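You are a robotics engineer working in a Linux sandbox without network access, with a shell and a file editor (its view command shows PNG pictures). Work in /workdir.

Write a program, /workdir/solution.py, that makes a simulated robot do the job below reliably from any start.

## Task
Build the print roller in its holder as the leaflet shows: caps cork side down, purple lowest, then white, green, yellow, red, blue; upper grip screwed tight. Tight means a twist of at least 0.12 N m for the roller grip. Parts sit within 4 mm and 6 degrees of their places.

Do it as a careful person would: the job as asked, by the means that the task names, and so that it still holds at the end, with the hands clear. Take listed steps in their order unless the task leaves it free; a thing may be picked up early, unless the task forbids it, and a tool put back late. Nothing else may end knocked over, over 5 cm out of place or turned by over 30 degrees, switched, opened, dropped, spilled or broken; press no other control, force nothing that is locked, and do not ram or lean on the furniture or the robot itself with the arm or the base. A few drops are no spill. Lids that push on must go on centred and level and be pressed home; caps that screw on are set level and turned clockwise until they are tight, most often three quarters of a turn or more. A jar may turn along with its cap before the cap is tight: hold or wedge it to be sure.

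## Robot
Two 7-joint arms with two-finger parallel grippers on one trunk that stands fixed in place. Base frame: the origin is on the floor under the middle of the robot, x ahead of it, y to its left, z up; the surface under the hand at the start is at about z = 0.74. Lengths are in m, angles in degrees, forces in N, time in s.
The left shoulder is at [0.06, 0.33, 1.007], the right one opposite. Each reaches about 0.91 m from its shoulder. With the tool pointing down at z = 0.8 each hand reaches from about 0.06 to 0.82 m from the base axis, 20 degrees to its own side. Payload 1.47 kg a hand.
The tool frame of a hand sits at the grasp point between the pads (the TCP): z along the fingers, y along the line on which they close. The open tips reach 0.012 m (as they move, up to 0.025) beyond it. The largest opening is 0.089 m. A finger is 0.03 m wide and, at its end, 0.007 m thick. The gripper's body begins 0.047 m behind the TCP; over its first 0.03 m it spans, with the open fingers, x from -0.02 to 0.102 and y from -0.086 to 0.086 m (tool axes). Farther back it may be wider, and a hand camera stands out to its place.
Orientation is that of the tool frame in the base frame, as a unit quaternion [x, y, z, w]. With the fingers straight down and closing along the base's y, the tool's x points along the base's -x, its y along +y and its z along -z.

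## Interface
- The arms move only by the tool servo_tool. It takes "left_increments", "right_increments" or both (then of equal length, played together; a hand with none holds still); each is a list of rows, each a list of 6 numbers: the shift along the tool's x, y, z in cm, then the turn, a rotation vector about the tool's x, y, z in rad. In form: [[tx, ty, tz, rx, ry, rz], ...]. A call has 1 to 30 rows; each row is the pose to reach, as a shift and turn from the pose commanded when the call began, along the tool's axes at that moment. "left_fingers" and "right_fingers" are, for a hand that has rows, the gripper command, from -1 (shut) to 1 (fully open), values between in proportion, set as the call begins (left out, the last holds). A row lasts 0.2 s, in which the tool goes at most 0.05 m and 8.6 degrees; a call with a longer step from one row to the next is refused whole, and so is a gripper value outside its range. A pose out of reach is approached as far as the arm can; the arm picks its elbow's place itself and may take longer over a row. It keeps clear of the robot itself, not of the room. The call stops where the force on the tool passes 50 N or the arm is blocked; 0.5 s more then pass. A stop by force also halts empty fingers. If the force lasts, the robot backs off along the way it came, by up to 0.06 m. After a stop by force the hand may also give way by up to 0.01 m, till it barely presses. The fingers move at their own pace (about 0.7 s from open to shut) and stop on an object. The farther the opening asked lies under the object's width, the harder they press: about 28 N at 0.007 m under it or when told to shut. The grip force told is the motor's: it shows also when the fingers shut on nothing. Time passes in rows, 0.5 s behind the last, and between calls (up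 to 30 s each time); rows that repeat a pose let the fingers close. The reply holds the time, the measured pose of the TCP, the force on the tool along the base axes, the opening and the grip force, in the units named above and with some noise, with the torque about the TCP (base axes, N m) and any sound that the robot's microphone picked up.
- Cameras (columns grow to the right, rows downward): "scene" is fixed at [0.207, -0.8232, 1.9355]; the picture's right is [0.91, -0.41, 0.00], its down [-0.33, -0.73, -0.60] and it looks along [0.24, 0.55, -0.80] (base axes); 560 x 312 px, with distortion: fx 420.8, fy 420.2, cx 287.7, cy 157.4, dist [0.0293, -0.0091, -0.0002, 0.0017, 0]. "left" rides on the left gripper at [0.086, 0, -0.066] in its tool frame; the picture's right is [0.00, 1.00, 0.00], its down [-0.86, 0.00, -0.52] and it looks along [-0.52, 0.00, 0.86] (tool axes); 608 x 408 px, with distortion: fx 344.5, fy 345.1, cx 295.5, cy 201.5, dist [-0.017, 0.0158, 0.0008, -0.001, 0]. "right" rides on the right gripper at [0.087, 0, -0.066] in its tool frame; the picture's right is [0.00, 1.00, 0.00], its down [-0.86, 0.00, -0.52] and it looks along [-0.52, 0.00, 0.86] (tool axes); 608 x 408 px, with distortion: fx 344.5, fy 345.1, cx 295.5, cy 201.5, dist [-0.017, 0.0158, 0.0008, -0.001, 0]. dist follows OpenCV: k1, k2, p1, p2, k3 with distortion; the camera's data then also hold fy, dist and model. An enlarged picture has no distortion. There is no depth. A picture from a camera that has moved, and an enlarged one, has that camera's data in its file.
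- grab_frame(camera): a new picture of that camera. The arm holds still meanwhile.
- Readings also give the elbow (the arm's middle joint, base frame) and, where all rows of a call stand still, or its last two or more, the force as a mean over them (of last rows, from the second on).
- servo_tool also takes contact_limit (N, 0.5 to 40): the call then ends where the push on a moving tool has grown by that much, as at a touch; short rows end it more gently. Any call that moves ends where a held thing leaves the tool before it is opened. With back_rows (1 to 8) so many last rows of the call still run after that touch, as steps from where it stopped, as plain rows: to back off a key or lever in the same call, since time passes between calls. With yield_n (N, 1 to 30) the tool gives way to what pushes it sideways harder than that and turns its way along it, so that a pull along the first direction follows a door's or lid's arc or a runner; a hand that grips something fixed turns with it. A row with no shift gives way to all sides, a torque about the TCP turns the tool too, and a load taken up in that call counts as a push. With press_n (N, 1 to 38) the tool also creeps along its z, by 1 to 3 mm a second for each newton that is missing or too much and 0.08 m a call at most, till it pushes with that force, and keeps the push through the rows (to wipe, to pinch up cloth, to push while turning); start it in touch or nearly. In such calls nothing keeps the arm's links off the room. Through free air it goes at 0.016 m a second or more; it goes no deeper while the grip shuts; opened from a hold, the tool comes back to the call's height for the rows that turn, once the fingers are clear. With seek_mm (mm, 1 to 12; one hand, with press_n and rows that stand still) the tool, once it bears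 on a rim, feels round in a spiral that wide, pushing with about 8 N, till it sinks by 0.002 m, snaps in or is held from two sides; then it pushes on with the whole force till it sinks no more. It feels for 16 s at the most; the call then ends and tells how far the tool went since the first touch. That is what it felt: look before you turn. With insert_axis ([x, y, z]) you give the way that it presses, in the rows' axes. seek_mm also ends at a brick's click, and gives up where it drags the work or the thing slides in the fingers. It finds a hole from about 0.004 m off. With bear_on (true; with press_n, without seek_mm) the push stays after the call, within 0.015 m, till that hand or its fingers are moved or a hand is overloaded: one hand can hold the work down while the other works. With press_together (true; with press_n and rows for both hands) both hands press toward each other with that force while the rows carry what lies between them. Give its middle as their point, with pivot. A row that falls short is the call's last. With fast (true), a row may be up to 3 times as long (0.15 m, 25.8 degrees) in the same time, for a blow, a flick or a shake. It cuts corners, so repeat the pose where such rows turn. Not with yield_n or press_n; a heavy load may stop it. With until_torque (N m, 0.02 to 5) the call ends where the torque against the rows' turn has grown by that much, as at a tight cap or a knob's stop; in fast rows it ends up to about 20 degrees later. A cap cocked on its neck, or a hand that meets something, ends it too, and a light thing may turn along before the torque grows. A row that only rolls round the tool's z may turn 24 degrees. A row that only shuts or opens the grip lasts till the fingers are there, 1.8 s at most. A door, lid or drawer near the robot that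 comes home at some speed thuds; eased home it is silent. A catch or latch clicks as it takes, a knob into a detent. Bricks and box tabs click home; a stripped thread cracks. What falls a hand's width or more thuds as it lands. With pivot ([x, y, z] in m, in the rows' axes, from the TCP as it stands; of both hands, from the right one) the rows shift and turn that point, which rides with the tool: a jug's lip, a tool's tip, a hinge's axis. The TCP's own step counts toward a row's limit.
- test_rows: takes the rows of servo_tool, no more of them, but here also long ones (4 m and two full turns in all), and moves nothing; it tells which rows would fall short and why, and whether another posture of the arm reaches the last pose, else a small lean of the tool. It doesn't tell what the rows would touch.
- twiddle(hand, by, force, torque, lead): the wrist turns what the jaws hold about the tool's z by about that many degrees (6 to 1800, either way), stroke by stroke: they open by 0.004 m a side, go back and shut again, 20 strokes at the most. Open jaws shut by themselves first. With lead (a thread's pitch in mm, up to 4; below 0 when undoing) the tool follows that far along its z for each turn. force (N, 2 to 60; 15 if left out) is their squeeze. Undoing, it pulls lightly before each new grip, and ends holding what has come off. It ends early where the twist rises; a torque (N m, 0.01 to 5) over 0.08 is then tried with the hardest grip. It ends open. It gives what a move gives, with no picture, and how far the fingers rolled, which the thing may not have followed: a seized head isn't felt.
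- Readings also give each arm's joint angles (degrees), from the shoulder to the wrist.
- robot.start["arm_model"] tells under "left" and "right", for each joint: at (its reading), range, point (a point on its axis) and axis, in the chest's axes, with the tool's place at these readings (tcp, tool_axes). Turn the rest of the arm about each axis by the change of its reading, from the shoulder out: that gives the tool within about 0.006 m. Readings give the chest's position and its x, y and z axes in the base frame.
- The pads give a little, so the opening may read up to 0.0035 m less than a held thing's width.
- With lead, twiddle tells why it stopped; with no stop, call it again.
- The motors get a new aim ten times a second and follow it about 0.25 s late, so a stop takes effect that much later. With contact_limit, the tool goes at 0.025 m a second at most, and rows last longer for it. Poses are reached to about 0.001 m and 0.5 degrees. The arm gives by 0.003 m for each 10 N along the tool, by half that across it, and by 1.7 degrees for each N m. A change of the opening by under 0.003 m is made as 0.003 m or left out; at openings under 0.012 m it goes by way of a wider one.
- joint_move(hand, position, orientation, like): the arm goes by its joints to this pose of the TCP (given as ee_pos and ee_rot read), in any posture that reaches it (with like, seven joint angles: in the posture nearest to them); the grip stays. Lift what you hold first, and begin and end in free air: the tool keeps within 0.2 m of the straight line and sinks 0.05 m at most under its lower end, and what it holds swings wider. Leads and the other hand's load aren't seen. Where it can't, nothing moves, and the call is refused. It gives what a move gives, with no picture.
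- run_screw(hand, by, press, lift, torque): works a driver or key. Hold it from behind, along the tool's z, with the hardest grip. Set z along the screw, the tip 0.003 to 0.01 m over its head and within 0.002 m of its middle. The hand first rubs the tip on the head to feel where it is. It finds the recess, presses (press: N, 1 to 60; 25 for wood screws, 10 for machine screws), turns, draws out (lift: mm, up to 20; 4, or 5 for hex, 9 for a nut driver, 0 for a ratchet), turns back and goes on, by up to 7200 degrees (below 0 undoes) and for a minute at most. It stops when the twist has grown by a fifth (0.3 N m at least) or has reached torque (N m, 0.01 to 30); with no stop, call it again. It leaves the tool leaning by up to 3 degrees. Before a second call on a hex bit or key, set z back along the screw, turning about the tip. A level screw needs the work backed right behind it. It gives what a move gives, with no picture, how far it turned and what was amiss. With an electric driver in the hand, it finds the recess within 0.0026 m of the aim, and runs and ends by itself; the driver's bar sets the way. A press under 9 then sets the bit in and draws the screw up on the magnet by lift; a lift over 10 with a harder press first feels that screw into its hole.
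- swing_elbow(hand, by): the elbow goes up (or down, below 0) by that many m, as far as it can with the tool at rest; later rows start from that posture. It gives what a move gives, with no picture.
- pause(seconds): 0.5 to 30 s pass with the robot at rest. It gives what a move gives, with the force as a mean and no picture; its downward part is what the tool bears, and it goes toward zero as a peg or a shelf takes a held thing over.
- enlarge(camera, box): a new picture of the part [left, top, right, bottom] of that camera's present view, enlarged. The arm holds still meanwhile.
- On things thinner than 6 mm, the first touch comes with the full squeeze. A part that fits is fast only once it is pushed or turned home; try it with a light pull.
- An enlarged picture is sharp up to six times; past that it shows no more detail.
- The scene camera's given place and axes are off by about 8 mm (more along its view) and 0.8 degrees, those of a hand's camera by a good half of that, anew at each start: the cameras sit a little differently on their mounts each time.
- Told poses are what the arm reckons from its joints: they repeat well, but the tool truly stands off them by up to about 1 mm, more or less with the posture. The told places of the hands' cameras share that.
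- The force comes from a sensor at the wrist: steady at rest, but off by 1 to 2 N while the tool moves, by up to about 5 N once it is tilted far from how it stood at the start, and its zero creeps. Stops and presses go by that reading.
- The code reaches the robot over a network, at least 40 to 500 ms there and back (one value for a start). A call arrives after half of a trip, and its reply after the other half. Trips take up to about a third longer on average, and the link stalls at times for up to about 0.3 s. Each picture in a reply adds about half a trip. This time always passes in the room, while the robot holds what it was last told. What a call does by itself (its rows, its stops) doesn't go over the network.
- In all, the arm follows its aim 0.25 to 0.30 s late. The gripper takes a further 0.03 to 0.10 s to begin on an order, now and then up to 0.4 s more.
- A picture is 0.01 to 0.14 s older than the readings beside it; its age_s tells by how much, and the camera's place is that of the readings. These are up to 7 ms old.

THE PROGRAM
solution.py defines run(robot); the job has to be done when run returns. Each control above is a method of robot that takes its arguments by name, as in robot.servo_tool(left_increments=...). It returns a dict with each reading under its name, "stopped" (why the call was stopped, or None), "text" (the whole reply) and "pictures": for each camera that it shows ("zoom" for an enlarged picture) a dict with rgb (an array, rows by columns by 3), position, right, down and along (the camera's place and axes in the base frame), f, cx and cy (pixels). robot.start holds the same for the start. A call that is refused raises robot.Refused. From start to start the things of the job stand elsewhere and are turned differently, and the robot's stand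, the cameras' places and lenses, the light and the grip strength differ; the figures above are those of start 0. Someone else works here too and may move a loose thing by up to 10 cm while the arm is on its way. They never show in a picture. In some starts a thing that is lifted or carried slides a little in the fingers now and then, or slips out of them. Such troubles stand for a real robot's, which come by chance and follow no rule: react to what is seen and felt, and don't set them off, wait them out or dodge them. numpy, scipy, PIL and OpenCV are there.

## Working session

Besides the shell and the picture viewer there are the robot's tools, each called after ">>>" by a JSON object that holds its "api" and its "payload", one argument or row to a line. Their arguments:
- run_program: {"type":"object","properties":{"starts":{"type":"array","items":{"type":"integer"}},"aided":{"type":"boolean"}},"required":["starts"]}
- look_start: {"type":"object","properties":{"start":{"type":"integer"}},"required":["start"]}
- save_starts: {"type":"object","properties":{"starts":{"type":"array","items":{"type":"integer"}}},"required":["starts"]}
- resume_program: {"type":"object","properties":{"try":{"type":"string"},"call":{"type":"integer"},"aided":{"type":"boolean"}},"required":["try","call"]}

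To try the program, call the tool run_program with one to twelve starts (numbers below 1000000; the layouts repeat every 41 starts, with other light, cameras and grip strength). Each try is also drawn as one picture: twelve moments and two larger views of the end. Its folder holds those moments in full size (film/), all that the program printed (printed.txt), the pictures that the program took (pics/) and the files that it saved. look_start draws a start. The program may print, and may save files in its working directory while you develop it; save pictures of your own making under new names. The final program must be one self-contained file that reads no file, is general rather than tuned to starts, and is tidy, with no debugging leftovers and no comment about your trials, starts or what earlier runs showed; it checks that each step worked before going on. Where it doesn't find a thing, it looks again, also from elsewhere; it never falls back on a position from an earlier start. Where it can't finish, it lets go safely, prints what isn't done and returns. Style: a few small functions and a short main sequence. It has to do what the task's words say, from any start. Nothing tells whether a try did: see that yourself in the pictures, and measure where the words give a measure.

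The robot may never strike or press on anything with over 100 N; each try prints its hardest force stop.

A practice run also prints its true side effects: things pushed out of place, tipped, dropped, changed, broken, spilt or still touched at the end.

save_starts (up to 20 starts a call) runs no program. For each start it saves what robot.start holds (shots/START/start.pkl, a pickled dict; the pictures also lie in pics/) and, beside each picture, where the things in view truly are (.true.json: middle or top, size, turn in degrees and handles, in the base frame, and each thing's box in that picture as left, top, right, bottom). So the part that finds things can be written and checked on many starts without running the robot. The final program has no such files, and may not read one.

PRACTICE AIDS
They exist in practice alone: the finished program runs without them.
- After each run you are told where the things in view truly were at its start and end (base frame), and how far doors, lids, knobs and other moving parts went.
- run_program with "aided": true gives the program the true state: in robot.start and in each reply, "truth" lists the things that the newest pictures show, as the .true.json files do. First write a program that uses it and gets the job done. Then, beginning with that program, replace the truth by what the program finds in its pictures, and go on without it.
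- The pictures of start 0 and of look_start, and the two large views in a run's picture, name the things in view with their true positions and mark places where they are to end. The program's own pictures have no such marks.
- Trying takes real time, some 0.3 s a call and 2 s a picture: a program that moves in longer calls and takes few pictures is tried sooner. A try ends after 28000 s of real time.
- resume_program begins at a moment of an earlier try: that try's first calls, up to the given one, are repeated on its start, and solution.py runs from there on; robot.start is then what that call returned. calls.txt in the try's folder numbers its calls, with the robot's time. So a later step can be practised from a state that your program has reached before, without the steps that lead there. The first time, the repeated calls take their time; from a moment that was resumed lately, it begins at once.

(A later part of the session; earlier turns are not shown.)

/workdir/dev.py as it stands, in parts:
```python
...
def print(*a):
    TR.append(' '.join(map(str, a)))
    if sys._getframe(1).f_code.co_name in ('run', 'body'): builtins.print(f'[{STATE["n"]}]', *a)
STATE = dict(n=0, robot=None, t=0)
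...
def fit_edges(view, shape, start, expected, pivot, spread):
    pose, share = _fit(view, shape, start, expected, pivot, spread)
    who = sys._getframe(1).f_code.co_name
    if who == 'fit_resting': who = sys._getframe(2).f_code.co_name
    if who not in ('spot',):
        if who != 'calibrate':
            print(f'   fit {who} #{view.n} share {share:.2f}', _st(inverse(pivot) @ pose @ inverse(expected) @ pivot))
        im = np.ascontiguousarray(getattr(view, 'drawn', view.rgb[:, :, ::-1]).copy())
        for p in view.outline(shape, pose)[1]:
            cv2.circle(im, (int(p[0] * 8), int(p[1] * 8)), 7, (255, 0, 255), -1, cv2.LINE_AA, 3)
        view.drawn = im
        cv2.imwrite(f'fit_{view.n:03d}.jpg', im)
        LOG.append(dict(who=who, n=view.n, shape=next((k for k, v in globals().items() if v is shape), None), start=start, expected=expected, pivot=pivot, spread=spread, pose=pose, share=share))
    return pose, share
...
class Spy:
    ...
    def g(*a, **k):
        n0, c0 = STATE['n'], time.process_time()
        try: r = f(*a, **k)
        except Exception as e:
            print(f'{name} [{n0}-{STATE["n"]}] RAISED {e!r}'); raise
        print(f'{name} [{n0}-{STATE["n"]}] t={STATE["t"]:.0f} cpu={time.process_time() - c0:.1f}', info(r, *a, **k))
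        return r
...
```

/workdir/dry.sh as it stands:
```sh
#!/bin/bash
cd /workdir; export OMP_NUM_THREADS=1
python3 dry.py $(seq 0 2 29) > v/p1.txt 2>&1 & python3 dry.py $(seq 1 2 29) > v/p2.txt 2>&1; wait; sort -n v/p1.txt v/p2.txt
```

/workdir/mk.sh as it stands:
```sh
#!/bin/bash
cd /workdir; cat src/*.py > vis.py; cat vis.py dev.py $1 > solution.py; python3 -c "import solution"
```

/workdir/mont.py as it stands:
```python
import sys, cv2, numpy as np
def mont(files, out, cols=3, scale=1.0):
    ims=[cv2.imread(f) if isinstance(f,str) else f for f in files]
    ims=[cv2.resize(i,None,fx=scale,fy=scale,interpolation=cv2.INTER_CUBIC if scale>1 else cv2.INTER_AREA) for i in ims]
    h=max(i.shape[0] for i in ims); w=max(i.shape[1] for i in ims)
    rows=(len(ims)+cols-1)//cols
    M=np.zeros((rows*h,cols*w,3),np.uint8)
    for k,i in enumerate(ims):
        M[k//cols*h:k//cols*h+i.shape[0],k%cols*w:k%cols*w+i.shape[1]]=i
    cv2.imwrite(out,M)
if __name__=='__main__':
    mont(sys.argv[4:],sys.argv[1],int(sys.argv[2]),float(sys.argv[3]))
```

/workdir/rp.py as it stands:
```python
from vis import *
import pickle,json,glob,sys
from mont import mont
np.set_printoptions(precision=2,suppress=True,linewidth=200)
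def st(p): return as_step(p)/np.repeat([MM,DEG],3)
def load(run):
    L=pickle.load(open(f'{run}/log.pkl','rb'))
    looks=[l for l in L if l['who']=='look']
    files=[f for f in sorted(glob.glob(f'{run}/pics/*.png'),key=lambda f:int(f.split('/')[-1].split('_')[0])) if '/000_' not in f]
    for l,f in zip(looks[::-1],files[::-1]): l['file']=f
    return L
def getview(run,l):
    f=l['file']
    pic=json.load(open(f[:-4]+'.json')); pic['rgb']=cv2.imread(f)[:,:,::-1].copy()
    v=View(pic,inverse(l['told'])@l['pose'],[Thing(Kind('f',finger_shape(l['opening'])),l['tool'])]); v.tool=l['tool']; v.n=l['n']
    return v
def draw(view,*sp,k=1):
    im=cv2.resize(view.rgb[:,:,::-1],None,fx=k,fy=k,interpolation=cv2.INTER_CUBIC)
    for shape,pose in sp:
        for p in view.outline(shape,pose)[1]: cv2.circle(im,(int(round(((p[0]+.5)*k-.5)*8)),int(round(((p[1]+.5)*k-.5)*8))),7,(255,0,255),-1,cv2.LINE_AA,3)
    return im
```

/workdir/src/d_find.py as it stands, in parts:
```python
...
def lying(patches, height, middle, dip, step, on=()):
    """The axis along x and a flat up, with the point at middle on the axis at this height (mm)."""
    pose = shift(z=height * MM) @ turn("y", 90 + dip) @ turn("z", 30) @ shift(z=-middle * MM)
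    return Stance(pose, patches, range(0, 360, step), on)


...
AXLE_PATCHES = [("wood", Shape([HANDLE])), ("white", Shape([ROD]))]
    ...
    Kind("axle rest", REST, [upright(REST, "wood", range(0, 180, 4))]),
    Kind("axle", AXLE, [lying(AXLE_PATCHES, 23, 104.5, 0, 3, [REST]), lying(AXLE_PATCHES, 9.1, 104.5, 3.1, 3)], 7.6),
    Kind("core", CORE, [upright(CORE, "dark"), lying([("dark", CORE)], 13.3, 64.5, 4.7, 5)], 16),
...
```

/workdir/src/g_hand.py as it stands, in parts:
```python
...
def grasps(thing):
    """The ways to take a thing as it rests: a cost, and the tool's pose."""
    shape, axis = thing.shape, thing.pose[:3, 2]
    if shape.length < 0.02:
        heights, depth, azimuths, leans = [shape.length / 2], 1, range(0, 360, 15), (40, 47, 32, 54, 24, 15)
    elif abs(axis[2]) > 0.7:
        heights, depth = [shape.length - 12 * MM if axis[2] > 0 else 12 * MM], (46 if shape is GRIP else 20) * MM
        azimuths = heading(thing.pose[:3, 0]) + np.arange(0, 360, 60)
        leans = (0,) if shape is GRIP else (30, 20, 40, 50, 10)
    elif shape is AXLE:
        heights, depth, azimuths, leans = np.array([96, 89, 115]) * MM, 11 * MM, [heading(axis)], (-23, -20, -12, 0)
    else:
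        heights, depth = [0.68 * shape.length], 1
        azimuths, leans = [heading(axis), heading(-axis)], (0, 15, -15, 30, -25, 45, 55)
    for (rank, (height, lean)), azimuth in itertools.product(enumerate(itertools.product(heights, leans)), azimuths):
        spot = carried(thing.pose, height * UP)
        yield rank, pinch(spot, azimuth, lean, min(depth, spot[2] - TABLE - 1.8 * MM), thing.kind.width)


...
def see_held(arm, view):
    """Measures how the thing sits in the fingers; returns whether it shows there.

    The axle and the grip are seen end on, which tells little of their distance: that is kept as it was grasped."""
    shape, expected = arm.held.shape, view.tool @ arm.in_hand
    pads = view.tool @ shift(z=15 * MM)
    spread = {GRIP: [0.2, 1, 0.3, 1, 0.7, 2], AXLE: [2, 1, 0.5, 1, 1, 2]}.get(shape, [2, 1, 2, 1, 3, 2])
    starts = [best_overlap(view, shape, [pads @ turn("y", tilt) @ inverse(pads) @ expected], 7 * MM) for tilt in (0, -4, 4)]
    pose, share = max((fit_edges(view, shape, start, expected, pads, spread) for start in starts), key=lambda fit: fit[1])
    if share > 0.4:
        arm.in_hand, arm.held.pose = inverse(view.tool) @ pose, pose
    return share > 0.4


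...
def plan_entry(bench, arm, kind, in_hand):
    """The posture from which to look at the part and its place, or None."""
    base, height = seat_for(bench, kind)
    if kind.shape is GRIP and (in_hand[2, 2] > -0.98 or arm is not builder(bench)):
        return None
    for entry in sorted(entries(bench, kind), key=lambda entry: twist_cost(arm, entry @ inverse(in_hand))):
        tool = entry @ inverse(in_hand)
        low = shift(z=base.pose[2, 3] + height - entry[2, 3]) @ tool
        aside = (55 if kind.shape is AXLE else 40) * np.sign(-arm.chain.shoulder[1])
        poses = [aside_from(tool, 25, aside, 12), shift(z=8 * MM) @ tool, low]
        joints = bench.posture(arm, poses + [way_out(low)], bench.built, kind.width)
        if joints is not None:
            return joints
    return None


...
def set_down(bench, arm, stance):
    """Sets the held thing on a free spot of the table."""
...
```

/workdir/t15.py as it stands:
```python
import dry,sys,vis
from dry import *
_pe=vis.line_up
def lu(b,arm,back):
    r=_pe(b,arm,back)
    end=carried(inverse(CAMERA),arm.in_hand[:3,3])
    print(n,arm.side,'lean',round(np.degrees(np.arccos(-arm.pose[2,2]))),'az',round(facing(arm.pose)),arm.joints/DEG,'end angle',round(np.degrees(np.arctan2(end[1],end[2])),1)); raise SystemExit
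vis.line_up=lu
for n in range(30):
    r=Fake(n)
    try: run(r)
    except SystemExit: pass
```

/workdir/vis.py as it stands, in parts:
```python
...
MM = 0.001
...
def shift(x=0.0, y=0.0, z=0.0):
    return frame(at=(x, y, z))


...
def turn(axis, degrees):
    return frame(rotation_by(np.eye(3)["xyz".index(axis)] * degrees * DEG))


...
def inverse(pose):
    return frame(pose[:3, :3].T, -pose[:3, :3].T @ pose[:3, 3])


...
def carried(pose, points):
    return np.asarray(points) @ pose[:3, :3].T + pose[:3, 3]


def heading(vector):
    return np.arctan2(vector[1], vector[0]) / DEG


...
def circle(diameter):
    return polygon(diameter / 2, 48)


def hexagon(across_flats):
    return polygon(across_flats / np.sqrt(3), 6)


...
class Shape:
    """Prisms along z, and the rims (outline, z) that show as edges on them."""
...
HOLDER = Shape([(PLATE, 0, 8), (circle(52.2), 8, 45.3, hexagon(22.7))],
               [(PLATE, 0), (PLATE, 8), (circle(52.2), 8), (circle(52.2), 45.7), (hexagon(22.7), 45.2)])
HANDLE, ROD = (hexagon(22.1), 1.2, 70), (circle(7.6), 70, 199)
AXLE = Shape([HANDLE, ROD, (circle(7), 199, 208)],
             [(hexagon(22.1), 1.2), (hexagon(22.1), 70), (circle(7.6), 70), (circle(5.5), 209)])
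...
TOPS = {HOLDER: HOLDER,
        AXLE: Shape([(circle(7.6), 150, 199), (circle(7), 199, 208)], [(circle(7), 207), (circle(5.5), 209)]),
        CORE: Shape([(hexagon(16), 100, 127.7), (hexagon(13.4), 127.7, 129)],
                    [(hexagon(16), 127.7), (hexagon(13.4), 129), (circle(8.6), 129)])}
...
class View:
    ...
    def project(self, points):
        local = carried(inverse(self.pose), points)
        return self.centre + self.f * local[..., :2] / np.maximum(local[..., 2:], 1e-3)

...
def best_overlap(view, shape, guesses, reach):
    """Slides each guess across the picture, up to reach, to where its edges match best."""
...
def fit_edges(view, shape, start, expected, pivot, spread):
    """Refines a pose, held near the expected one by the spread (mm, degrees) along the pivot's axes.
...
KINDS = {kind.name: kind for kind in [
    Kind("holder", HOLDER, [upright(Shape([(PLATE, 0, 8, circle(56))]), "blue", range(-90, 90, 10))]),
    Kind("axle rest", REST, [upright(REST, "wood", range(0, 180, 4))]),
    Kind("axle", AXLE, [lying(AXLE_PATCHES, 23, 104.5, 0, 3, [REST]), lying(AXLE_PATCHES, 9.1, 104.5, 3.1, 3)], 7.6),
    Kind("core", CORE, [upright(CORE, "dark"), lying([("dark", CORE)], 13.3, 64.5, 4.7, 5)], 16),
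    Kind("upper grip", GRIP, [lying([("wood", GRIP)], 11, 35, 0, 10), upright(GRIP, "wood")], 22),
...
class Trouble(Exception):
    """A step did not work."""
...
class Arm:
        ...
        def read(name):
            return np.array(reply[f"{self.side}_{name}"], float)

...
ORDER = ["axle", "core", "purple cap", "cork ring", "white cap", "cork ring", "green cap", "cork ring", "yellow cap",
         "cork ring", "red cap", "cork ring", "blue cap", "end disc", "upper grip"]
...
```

View /workdir/runs/029_start16/film.png

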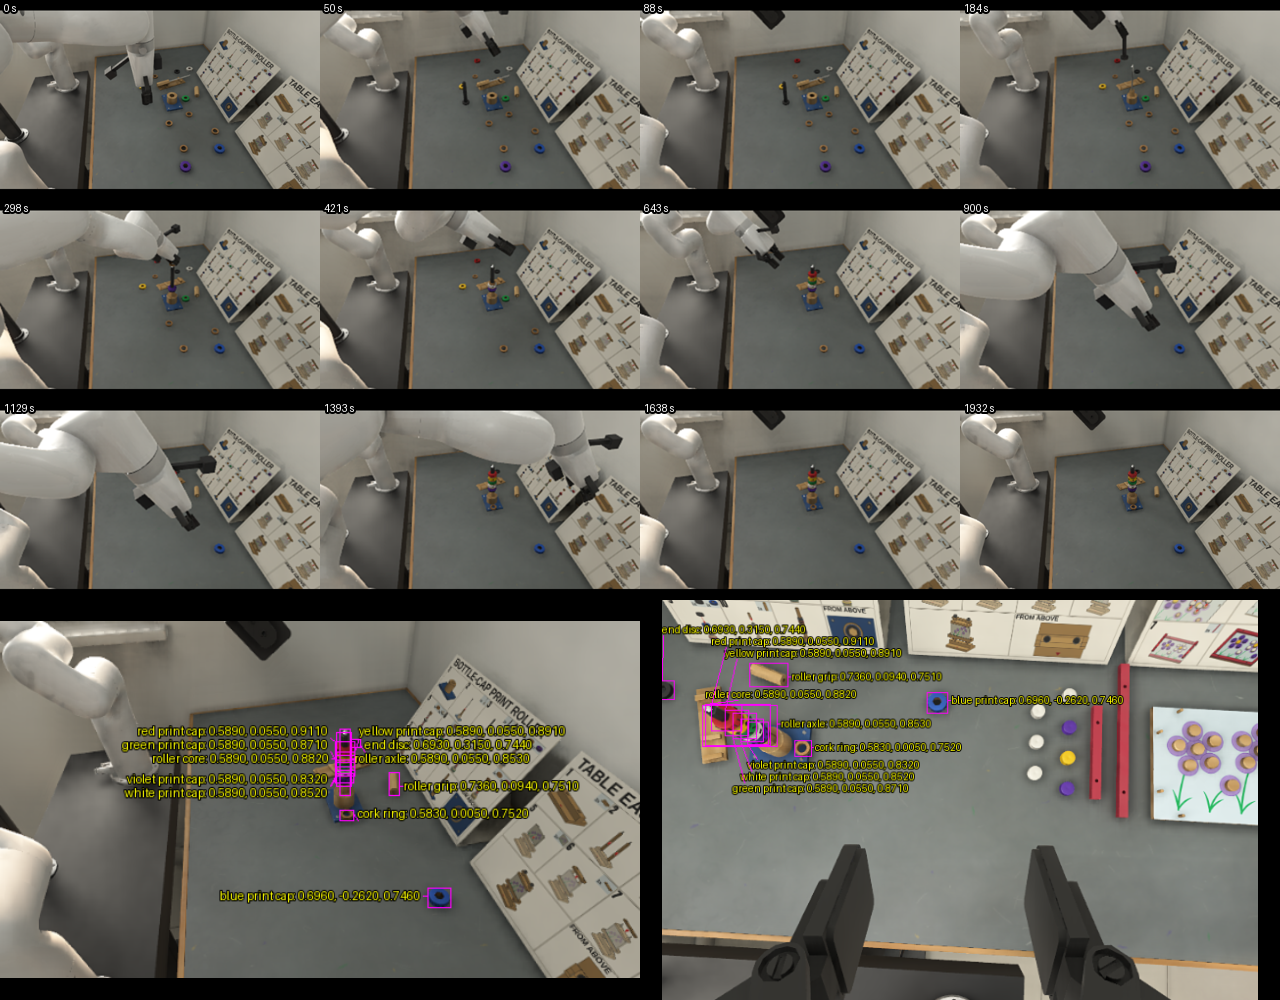

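```bash
cd /workdir && awk '/== axle/{p=1} /== purple/{p=0} p' runs/029_start21/trace.txt | cut -c1-200 | grep -v "rise_of\|survey" | head -60; awk '/== core/{p=1} /== purple/{p=0} p' runs/029_start23/trace.txt | cut -c1-200
```

```text
== axle at call 51
plan_pick [51-51] t=84 cpu=0.1 ('axle', ('left', 'az 4 lean -20', array([ 7.4, 52.9,  1.5, 57.8,  3.2, 88.8, 12.2])))
   fit pick #55 share 0.91 [ 0.1  0.3 -0.1 -0.  -0.   0.1]
pick [51-59] t=128 cpu=0.2 (array([674.1, 227.5, 763. ]), 'opening 8.1')
   fit <genexpr> #63 share 0.63 [ 3.5 -0.   0.3  0.  -0.1 -0. ]
   fit <genexpr> #63 share 0.69 [ 3.  -0.4  0.3 -0.1  0.5 -0.8]
   fit <genexpr> #63 share 0.62 [3.1 0.  0.3 0.  0.5 0. ]
   fit see_base #63 share 0.95 [-2.   1.2 -0.5 -0.   0.   0. ]
line_up [59-73] t=146 cpu=0.4 (0, 'az -31 lean 69', array([ 16.4,  30.5,   9.4, 141.8,  -4.2, -61.1,  -5.4]), array([ 1. , -0.3, -0.1, -0.4,  0.2,  0.3]), 'z 890.5')
  ! 74 servo_tool stopped in row 4 (left hand): the force on the tool changed by as much as was asked; the c []
Arm.rock [74-75] t=151 cpu=0.0 
  ! 76 servo_tool stopped in row 4 (left hand): the force on the tool changed by as much as was asked; the c []
Arm.rock [76-77] t=157 cpu=0.0 
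  ! 78 servo_tool stopped in row 3 (left hand): the force on the tool changed by as much as was asked; the c []
lower [73-79] t=160 cpu=0.0 (False, array([-0.2, -0.1, -1.1]), 'z 901.8', 'lag 0.0')
   fit <genexpr> #83 share 0.62 [-0.8  0.1 -0.1  0.  -0.5  0.4]
   fit <genexpr> #83 share 0.69 [-0.7  0.1 -0.1  0.1 -0.7  0.2]
   fit <genexpr> #83 share 0.61 [-1.2  0.1 -0.1 -0.2  0.1  0.9]
   fit see_base #83 share 0.98 [ 0.3  0.  -0.2 -0.   0.   0. ]
line_up [79-85] t=166 cpu=0.2 (1.5, 'az -31 lean 70', array([ 16.5,  31. ,   9.2, 141.8,  -4.4, -61.9,  -4.7]), array([ 0. ,  0. ,  0.3, -0.1, -0.1, -0.2]), 'z 889.7')
  ! 86 servo_tool stopped in row 4 (left hand): the force on the tool changed by as much as was asked; the c []
Arm.rock [86-87] t=172 cpu=0.0 
  ! 88 servo_tool stopped in row 3 (left hand): the force on the tool changed by as much as was asked; the c []
Arm.rock [88-89] t=177 cpu=0.0 
  ! 90 servo_tool stopped in row 2 (left hand): the force on the tool changed by as much as was asked; the c []
lower [85-91] t=180 cpu=0.0 (False, array([ 0. , -0.1, -1.7]), 'z 901.4', 'lag 0.0')
   fit <genexpr> #95 share 0.62 [-0.8  0.1 -0.1  0.1  0.   0.1]
   fit <genexpr> #95 share 0.68 [-0.1  0.1 -0.1  0.  -1.   0.1]
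   fit <genexpr> #95 share 0.66 [-1.4  0.1 -0.1 -0.2  0.9  0.4]
   fit see_base #95 share 0.98 [-0.  -0.3 -0.2 -0.  -0.   0. ]
line_up [91-99] t=189 cpu=0.2 (-1.5, 'az -30 lean 71', array([ 17.1,  32.2,   8.9, 141. ,  -4. , -63.6,  -4.7]), array([ 0.4,  0.1, -0.1,  0.1,  0.1, -0.1]), 'z 889.8')
  ! 100 servo_tool stopped in row 4 (left hand): the force on the tool changed by as much as was asked; the c []
Arm.rock [100-101] t=195 cpu=0.0 
  ! 102 servo_tool stopped in row 4 (left hand): the force on the tool changed by as much as was asked; the c []
Arm.rock [102-103] t=200 cpu=0.0 
  ! 104 servo_tool stopped in row 2 (left hand): the force on the tool changed by as much as was asked; the c []
lower [99-105] t=203 cpu=0.0 (False, array([-0.2,  0.2, -1.4]), 'z 900.7', 'lag 0.0')
Setback: the axle does not go on.
   fit <genexpr> #110 share 0.71 [-0.7 -0.1 -0.  -0.4  0.4  0.5]
   fit <genexpr> #110 share 0.64 [ 0.1 -0.1 -0.1 -0.5 -0.8  0.6]
   fit <genexpr> #110 share 0.82 [-2.   0.  -0.3 -0.1  2.6  0.7]
  ! 112 servo_tool stopped in row 8 (left hand): the force on the tool changed by as much as was asked; the c []
set_down [106-114] t=221 cpu=0.3 [579.5 419.9 749.1]
== axle at call 136
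plan_pick [136-136] t=252 cpu=0.0 ('axle', ('left', 'az 14 lean -23', array([-8.7, 34. , -1.8, 91.9,  2.3, 77. ,  2.2])))
   fit pick #140 share 0.80 [-0.  -0.6  0.   0.  -0.1 -1. ]
pick [136-144] t=295 cpu=0.2 (array([581.2, 419.1, 748.1]), 'opening 8.1')
   fit <genexpr> #148 share 0.61 [-0.1  0.  -0.  -0.  -0.2 -0. ]
   fit <genexpr> #148 share 0.60 [ 0.2  0.  -0.   0.  -0.7 -0.3]
   fit <genexpr> #148 share 0.60 [-0.3  0.  -0.  -0.1  0.3 -0. ]
   fit see_base #148 share 0.97 [ 0.   0.2  0.1 -0.  -0.   0. ]
line_up [144-158] t=314 cpu=0.4 (0, 'az -30 lean 70', array([ 16.8,  32.4,   9.2, 141.7,  -3.9, -63.7,  -4.6]), array([-0.2,  0.3,  0.2, -0.1,  0.2,  0.1]), 'z 884.1')
  ! 159 servo_tool stopped in row 6 (left hand): the force on the tool changed by as much as was asked; the c []
Arm.rock [159-160] t=320 cpu=0.0 
  ! 161 servo_tool stopped in row 4 (left hand): the force on the tool changed by as much as was asked; the c []
Arm.rock [161-162] t=326 cpu=0.0 
  ! 164 servo_tool stopped in row 3 (left hand): the force on the tool changed by as much as was asked; the c []
lower [158-165] t=330 cpu=0.0 (False, array([-0.2,  0.1, -1.3]), 'z 889.2', 'lag -0.2')
   fit <genexpr> #169 share 0.72 [ 2.4 -0.1  0.1  0.   0.2 -0.4]
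   fit <genexpr> #169 share 0.75 [ 2.4 -0.1  0.1  0.   0.1 -0.5]
== core at call 71
plan_pick [71-71] t=146 cpu=0.1 ('core', ('left', 'az -58 lean 30', array([ 23.9,   9.5,  11.2, 124.1,  27.7,  21. , -47.1])))
   fit pick #74 share 0.99 [-0.4  0.1  0.3 -0.   0.  -3.1]
pick [71-78] t=157 cpu=0.3 (array([545.1, -36.4, 804.8]), 'opening 15.9')
   fit <genexpr> #81 share 0.94 [ 0.2 -0.  -0.9 -0.4 -0.2  0.3]
   fit <genexpr> #81 share 0.57 [ 3.7  0.5  2.6  0.  -2.8  0.1]
   fit <genexpr> #81 share 0.62 [-5.1 -0.4 -3.9 -0.5  3.2  0. ]
   fit see_base #81 share 0.56 [ 0.2 -0.1  0.   0.3 -0.2 -0. ]
line_up [78-83] t=164 cpu=0.4 (0, 'az 0 lean 30', array([ 19. ,   2. ,  14.4, 105. , -22.2,  49.6,  44.2]), array([-0.4,  0.3,  0.2, -0.1, -0.1, -0.1]), 'z 1086.0')
  ! 84 servo_tool stopped in row 5 (left hand): the force on the tool changed by as much as was asked; the c []
Arm.rock [84-85] t=170 cpu=0.0 
  ! 86 servo_tool stopped in row 5 (left hand): the force on the tool changed by as much as was asked; the c []
Arm.rock [86-87] t=177 cpu=0.0 
  ! 89 servo_tool stopped in row 3 (left hand): the force on the tool changed by as much as was asked; the c []
lower [83-90] t=181 cpu=0.0 (False, array([0.4, 0.2, 0.1]), 'z 1091.1', 'lag -0.3')
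   fit <genexpr> #92 share 0.91 [ 0.   0.  -0.1  0.2 -0.1  0.2]
   fit <genexpr> #92 share 0.52 [ 3.5 -0.2  3.7 -0.4 -2.8  0.9]
   fit <genexpr> #92 share 0.59 [-5.  -0.4 -2.8 -0.1  3.1  0.2]
   fit see_base #92 share 0.56 [-0.2  0.1  0.   0.2  0.  -0. ]
line_up [90-94] t=185 cpu=0.2 (1.5, 'az 0 lean 30', array([ 16.1,   1.7,  17.1, 105.3, -21.9,  49.4,  44. ]), array([ 0.4,  0.3, -0.3,  0. ,  0. , -0. ]), 'z 1086.8')
  ! 95 servo_tool stopped in row 5 (left hand): the force on the tool changed by as much as was asked; the c []
Arm.rock [95-96] t=191 cpu=0.0 
  ! 97 servo_tool stopped in row 8 (left hand): the force on the tool changed by as much as was asked; the c []
Arm.rock [97-98] t=197 cpu=0.0 
lower [94-100] t=204 cpu=0.0 (True, array([0.1, 0.2, 0. ]), 'z 946.2', 'lag -0.2')
   fit rise_of #104 share 0.24 [-0.1  0.5 -0.3 -0.  -0.3 -0.3]
   fit rise_of #104 share 0.96 [ 0.5  0.6 -0.9 -0.1 -0.2 -0.3]
rise_of [102-104] t=210 cpu=0.2 ('core', np.float64(-0.9))
```

```bash
cd /workdir && cat > t14.py <<'E'
from rp import *
ims=[]
for run,ns in [('029_start21',(63,83,148)),('029_start20',None),('029_start23',(81,92))]:
    run='runs/'+run; L=load(run)
    for i,l in enumerate(L):
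        if l['who']=='look' and l['held'] and (l['n'] in ns if ns else l['held'][0]=='axle'):
            v=getview(run,l); f=max(L[i+1:i+4],key=lambda f:f['share']); g=L[i+4]
            sh=KINDS[l['held'][0]].shape
            im=draw(v,(sh,f['pose']),(HOLDER if sh is AXLE else TOPS[AXLE],g['pose']))
            cv2.putText(im,run[5:]+' '+str(l['n']),(5,20),0,0.6,(0,255,255),1); ims.append(im)
mont(ims,'v/m.png',2,1)
E
python3 t14.py
```

```text
(no output)
```

View /workdir/v/m.png

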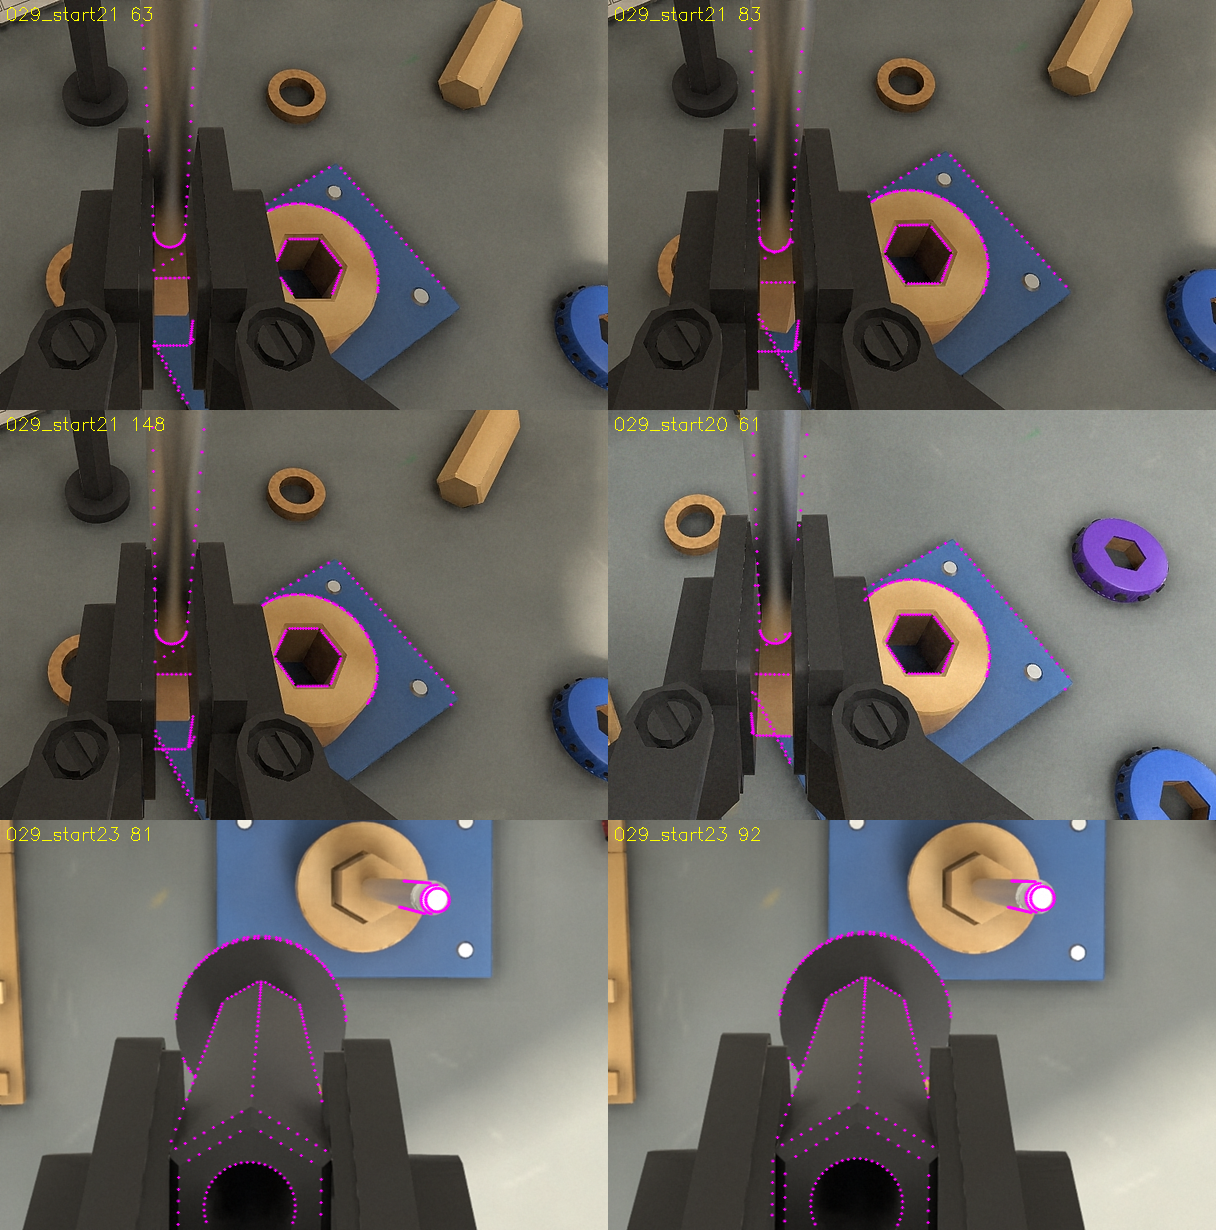

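```bash
cd /workdir && cat > t14.py <<'E'
from rp import *
import os
H=Shape([HANDLE],[(hexagon(22.1), 1.2), (hexagon(22.1), 70), (circle(7.6), 70)])
ims=[]
for run in sorted(glob.glob('runs/02[5-9]_start*')):
    if not os.path.exists(run+'/log.pkl'): continue
    L=load(run); prev=None
    for i,l in enumerate(L):
        if l['who']!='look': continue
        first=prev is not None and not prev['held']; prev=l
        if l['held'] and l['held'][0]=='axle' and 'file' in l and first:
            v=getview(run,l); ih=l['held'][1]; exp=v.tool@ih; pads=v.tool@shift(z=15*MM)
            out=[]; fits=[]
            for tilt in (-6,-3,0,3,6,9):
                g=pads @ turn("y", tilt) @ inverse(pads) @ exp
                start=best_overlap(v,H,[g],3*MM)
                p,s=fit_edges(v,H,start,g,pads,[2,.3,.5,1,1.5,.3])
                d=((inverse(v.tool)@p)[:3,3]-ih[:3,3])*1000
                out.append(f'{d[2]:5.1f} {s:.2f}'); fits.append((s-0.004*abs(tilt),p,d))
            s,p,d=max(fits,key=lambda f:f[0])
            print(run[5:].ljust(12),' | '.join(out),np.round(d,1))
            c=v.project(carried(p,[0,0,0.05])).astype(int); im=draw(v,(H,p)); im=cv2.copyMakeBorder(im,0,100,0,0,0)[max(0,c[1]-90):c[1]+80,c[0]-50:c[0]+50]
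            im=cv2.resize(im,None,fx=1.6,fy=1.6); cv2.putText(im,run[5:],(2,12),0,0.4,(0,255,255),1); ims.append(im)
mont(ims,'v/m.png',8,1)
E
python3 t14.py
```

```text
025_start7    -8.3 0.61 |  -4.8 0.55 |   0.3 0.58 |   6.1 0.50 |   9.9 0.35 |  13.3 0.35 [ 1.  -0.1 -8.3]
025_start8    -7.8 0.48 |  -5.4 0.49 |   0.1 0.66 |   0.1 0.63 |  10.0 0.30 |  16.0 0.23 [-0.6  1.   0.1]
026_start10   -8.3 0.51 |  -4.0 0.49 |   0.0 0.49 |   4.6 0.33 |  11.2 0.30 |  14.3 0.32 [-1.   1.2  0. ]
026_start11   -8.0 0.38 |  -4.6 0.34 |   0.0 0.55 |   3.2 0.41 |   7.4 0.18 |  12.4 0.29 [-0.6 -0.4  0. ]
026_start12   -8.1 0.51 |  -3.6 0.54 |   0.9 0.51 |   3.9 0.45 |  10.6 0.28 |  13.9 0.26 [ 0.2  1.1 -3.6]
026_start13   -8.7 0.47 |  -5.2 0.43 |   3.3 0.49 |   4.7 0.43 |   9.2 0.28 |  13.8 0.23 [-1.9  0.1  3.3]
026_start14   -8.3 0.48 |  -4.6 0.47 |   0.1 0.56 |   1.0 0.53 |   7.6 0.24 |  13.0 0.23 [-0.9 -1.   0.1]
026_start15   -7.8 0.54 |  -4.0 0.52 |  -0.5 0.52 |   3.0 0.47 |  10.9 0.19 |  16.0 0.15 [-0.5  1.8 -0.5]
026_start7    -8.7 0.64 |  -6.1 0.60 |  -0.3 0.60 |   3.3 0.59 |  13.6 0.34 |  16.6 0.35 [ 0.3  0.1 -8.7]
026_start9    -7.5 0.45 |  -3.8 0.46 |  -0.3 0.67 |   3.3 0.44 |   7.1 0.38 |  14.3 0.33 [-2.6 -1.  -0.3]
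028_start16   -8.1 0.50 |  -5.2 0.51 |  -2.0 0.42 |   4.0 0.35 |   8.9 0.17 |  16.4 0.27 [ 0.5  1.1 -5.2]
028_start17   -8.4 0.55 |  -4.9 0.53 |   0.3 0.47 |   4.4 0.47 |   9.4 0.20 |  14.9 0.22 [ 0.8 -0.9 -8.4]
028_start18   -8.6 0.57 |  -5.0 0.54 |  -1.4 0.48 |   2.7 0.41 |  10.5 0.15 |  16.5 0.24 [-0.5 -2.3 -8.6]
029_start16   -7.7 0.39 |  -3.2 0.41 |   0.2 0.52 |   5.1 0.46 |   6.6 0.49 |  10.4 0.31 [-0.3  1.6  0.2]
029_start19   -8.2 0.53 |  -4.9 0.53 |   0.5 0.60 |   2.5 0.51 |   8.1 0.48 |  13.9 0.37 [-0.8 -0.1  0.5]
029_start20   -9.4 0.56 |  -5.2 0.56 |  -0.2 0.65 |   2.3 0.52 |   6.8 0.49 |  15.2 0.41 [-1.1  0.6 -0.2]
029_start21  -11.4 0.35 |  -4.4 0.35 |  -0.1 0.53 |   4.7 0.52 |   9.0 0.52 |  11.9 0.68 [ 4.   0.4 11.9]
029_start21   -7.1 0.63 |  -4.8 0.60 |  -0.3 0.57 |   3.0 0.56 |   9.6 0.62 |  13.0 0.39 [-0.6  0.  -7.1]
029_start22   -7.5 0.53 |  -4.3 0.48 |   0.1 0.58 |   4.9 0.48 |  10.6 0.40 |  13.6 0.49 [-0.8  1.6  0.1]
029_start23   -8.5 0.60 |  -4.4 0.58 |  -0.0 0.70 |   2.6 0.55 |   8.9 0.38 |  13.0 0.43 [-1.9 -0.3 -0. ]
029_start24   -9.4 0.47 |  -5.4 0.55 |   0.8 0.64 |   6.6 0.51 |   9.7 0.50 |  13.8 0.60 [3.2 0.  0.8]
029_start25   -7.8 0.60 |  -4.5 0.48 |   0.1 0.57 |   3.7 0.53 |   9.7 0.38 |  13.8 0.21 [-1.4  1.3 -7.8]
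```

View /workdir/v/m.png

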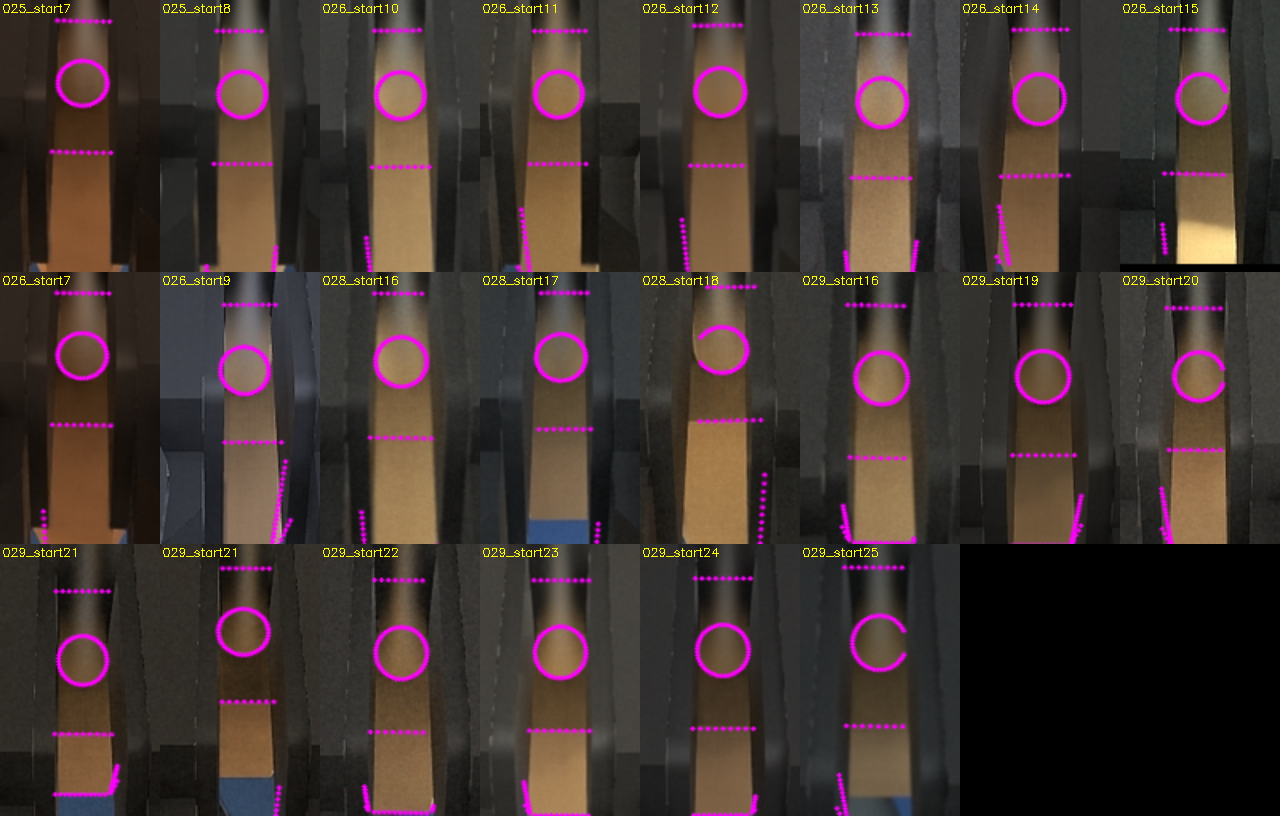

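```bash
cd /workdir && python3 - <<'E'
p='/workdir/src/g_hand.py'; s=open(p).read()
s=s.replace("heights, depth, azimuths, leans = np.array([96, 89, 115]) * MM, 11 * MM, [heading(axis)], (-23, -20, -12, 0)","heights, depth, azimuths, leans = [55 * MM], 8 * MM, [heading(axis)], (-23, -20, -12, 0)")
s=s.replace("AXLE: [2, 1, 0.5, 1, 1, 2]}","AXLE: [2, 1, 0.5, 2, 2, 2]}")
s=s.replace("aside = (55 if kind.shape is AXLE else 40)","aside = (60 if kind.shape is AXLE else 40)")
open(p,'w').write(s)
p='/workdir/src/d_find.py'; s=open(p).read()
s=s.replace("lying(AXLE_PATCHES, 9.1, 104.5, 3.1, 3)], 7.6),","lying(AXLE_PATCHES, 11, 104.5, 0, 3)], 25),")
open(p,'w').write(s)
p='/workdir/dev.py'; s=open(p).read()
s=s.replace("    if who == 'fit_resting': who","    if who in ('fit_resting', '<genexpr>'): who")
s=s.replace("        view.drawn = im\n","        if who != 'see_held': view.drawn = im\n")
open(p,'w').write(s)
E
cat > x_short.py <<'E'

ORDER[2:] = []
def tighten(bench): pass
_pick = pick
def pick(bench, thing, arm, tool, joints):
    _pick(bench, thing, arm, tool, joints)
    if thing.shape is AXLE and not STATE.get('did') and 'truth' in STATE:
        STATE['did'] = 1
        def tr():
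            arm.robot.grab_frame(camera=arm.side); builtins.print([t for t in STATE['truth'] if t['name'] == 'roller axle'])
        tr(); set_down(bench, arm, thing.kind.stances[1]); tr()
        raise Trouble('test')
E
./mk.sh x_short.py && python3 t15.py | awk '{print $2,$3,$4,$5,$6,$NF}' | sort | uniq -c; ./dry.sh | grep -v '\[\] \[\] OK'
```

```text
     27 left lean 67 az -30 19.6
      1 left lean 67 az -90 19.6
      2 left lean 67 az 30 19.6
14 317 8 ['views 7/8'] [] OK
29 304 6 ['short:let_go'] [] OK
```

```bash
cd /workdir && ls && wc -l src/*.py && cat x_short.py && cat mk.sh
```

```text
E0.pkl
an1.py
b1.py
b_rest.py
col.pkl
col.py
data.py
dev.py
dims.py
dims2.py
dry.py
dry.sh
holders.pkl
holders.py
kin.py
lg.py
lib0.py
mk.sh
mont.py
pics
res.py
rp.py
runs
shots
solution.py
src
start0
stats.py
t1.py
t10.py
t11.py
t12.py
t13.py
t14.py
t15.py
t16.py
t17.py
t2.py
t3.py
t4.py
t5.py
t6.py
t7.py
t8.py
t9.py
tf.py
top.py
tplan.py
tplan2.py
tplan3.py
v
vis.py
x1.py
x_fault.py
x_res.py
x_short.py
x_survey.py
   71 src/a_geom.py
  125 src/b_shape.py
  127 src/c_view.py
  176 src/d_find.py
  210 src/e_arm.py
  171 src/f_bench.py
  383 src/g_hand.py
   87 src/h_main.py
 1350 total

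ORDER[2:] = []
def tighten(bench): pass
_pick = pick
def pick(bench, thing, arm, tool, joints):
    _pick(bench, thing, arm, tool, joints)
    if thing.shape is AXLE and not STATE.get('did') and 'truth' in STATE:
        STATE['did'] = 1
        def tr():
            arm.robot.grab_frame(camera=arm.side); builtins.print([t for t in STATE['truth'] if t['name'] == 'roller axle'])
        tr(); set_down(bench, arm, thing.kind.stances[1]); tr()
        raise Trouble('test')
#!/bin/bash
cd /workdir; cat src/*.py > vis.py; cat vis.py dev.py $1 > solution.py; python3 -c "import solution"
```

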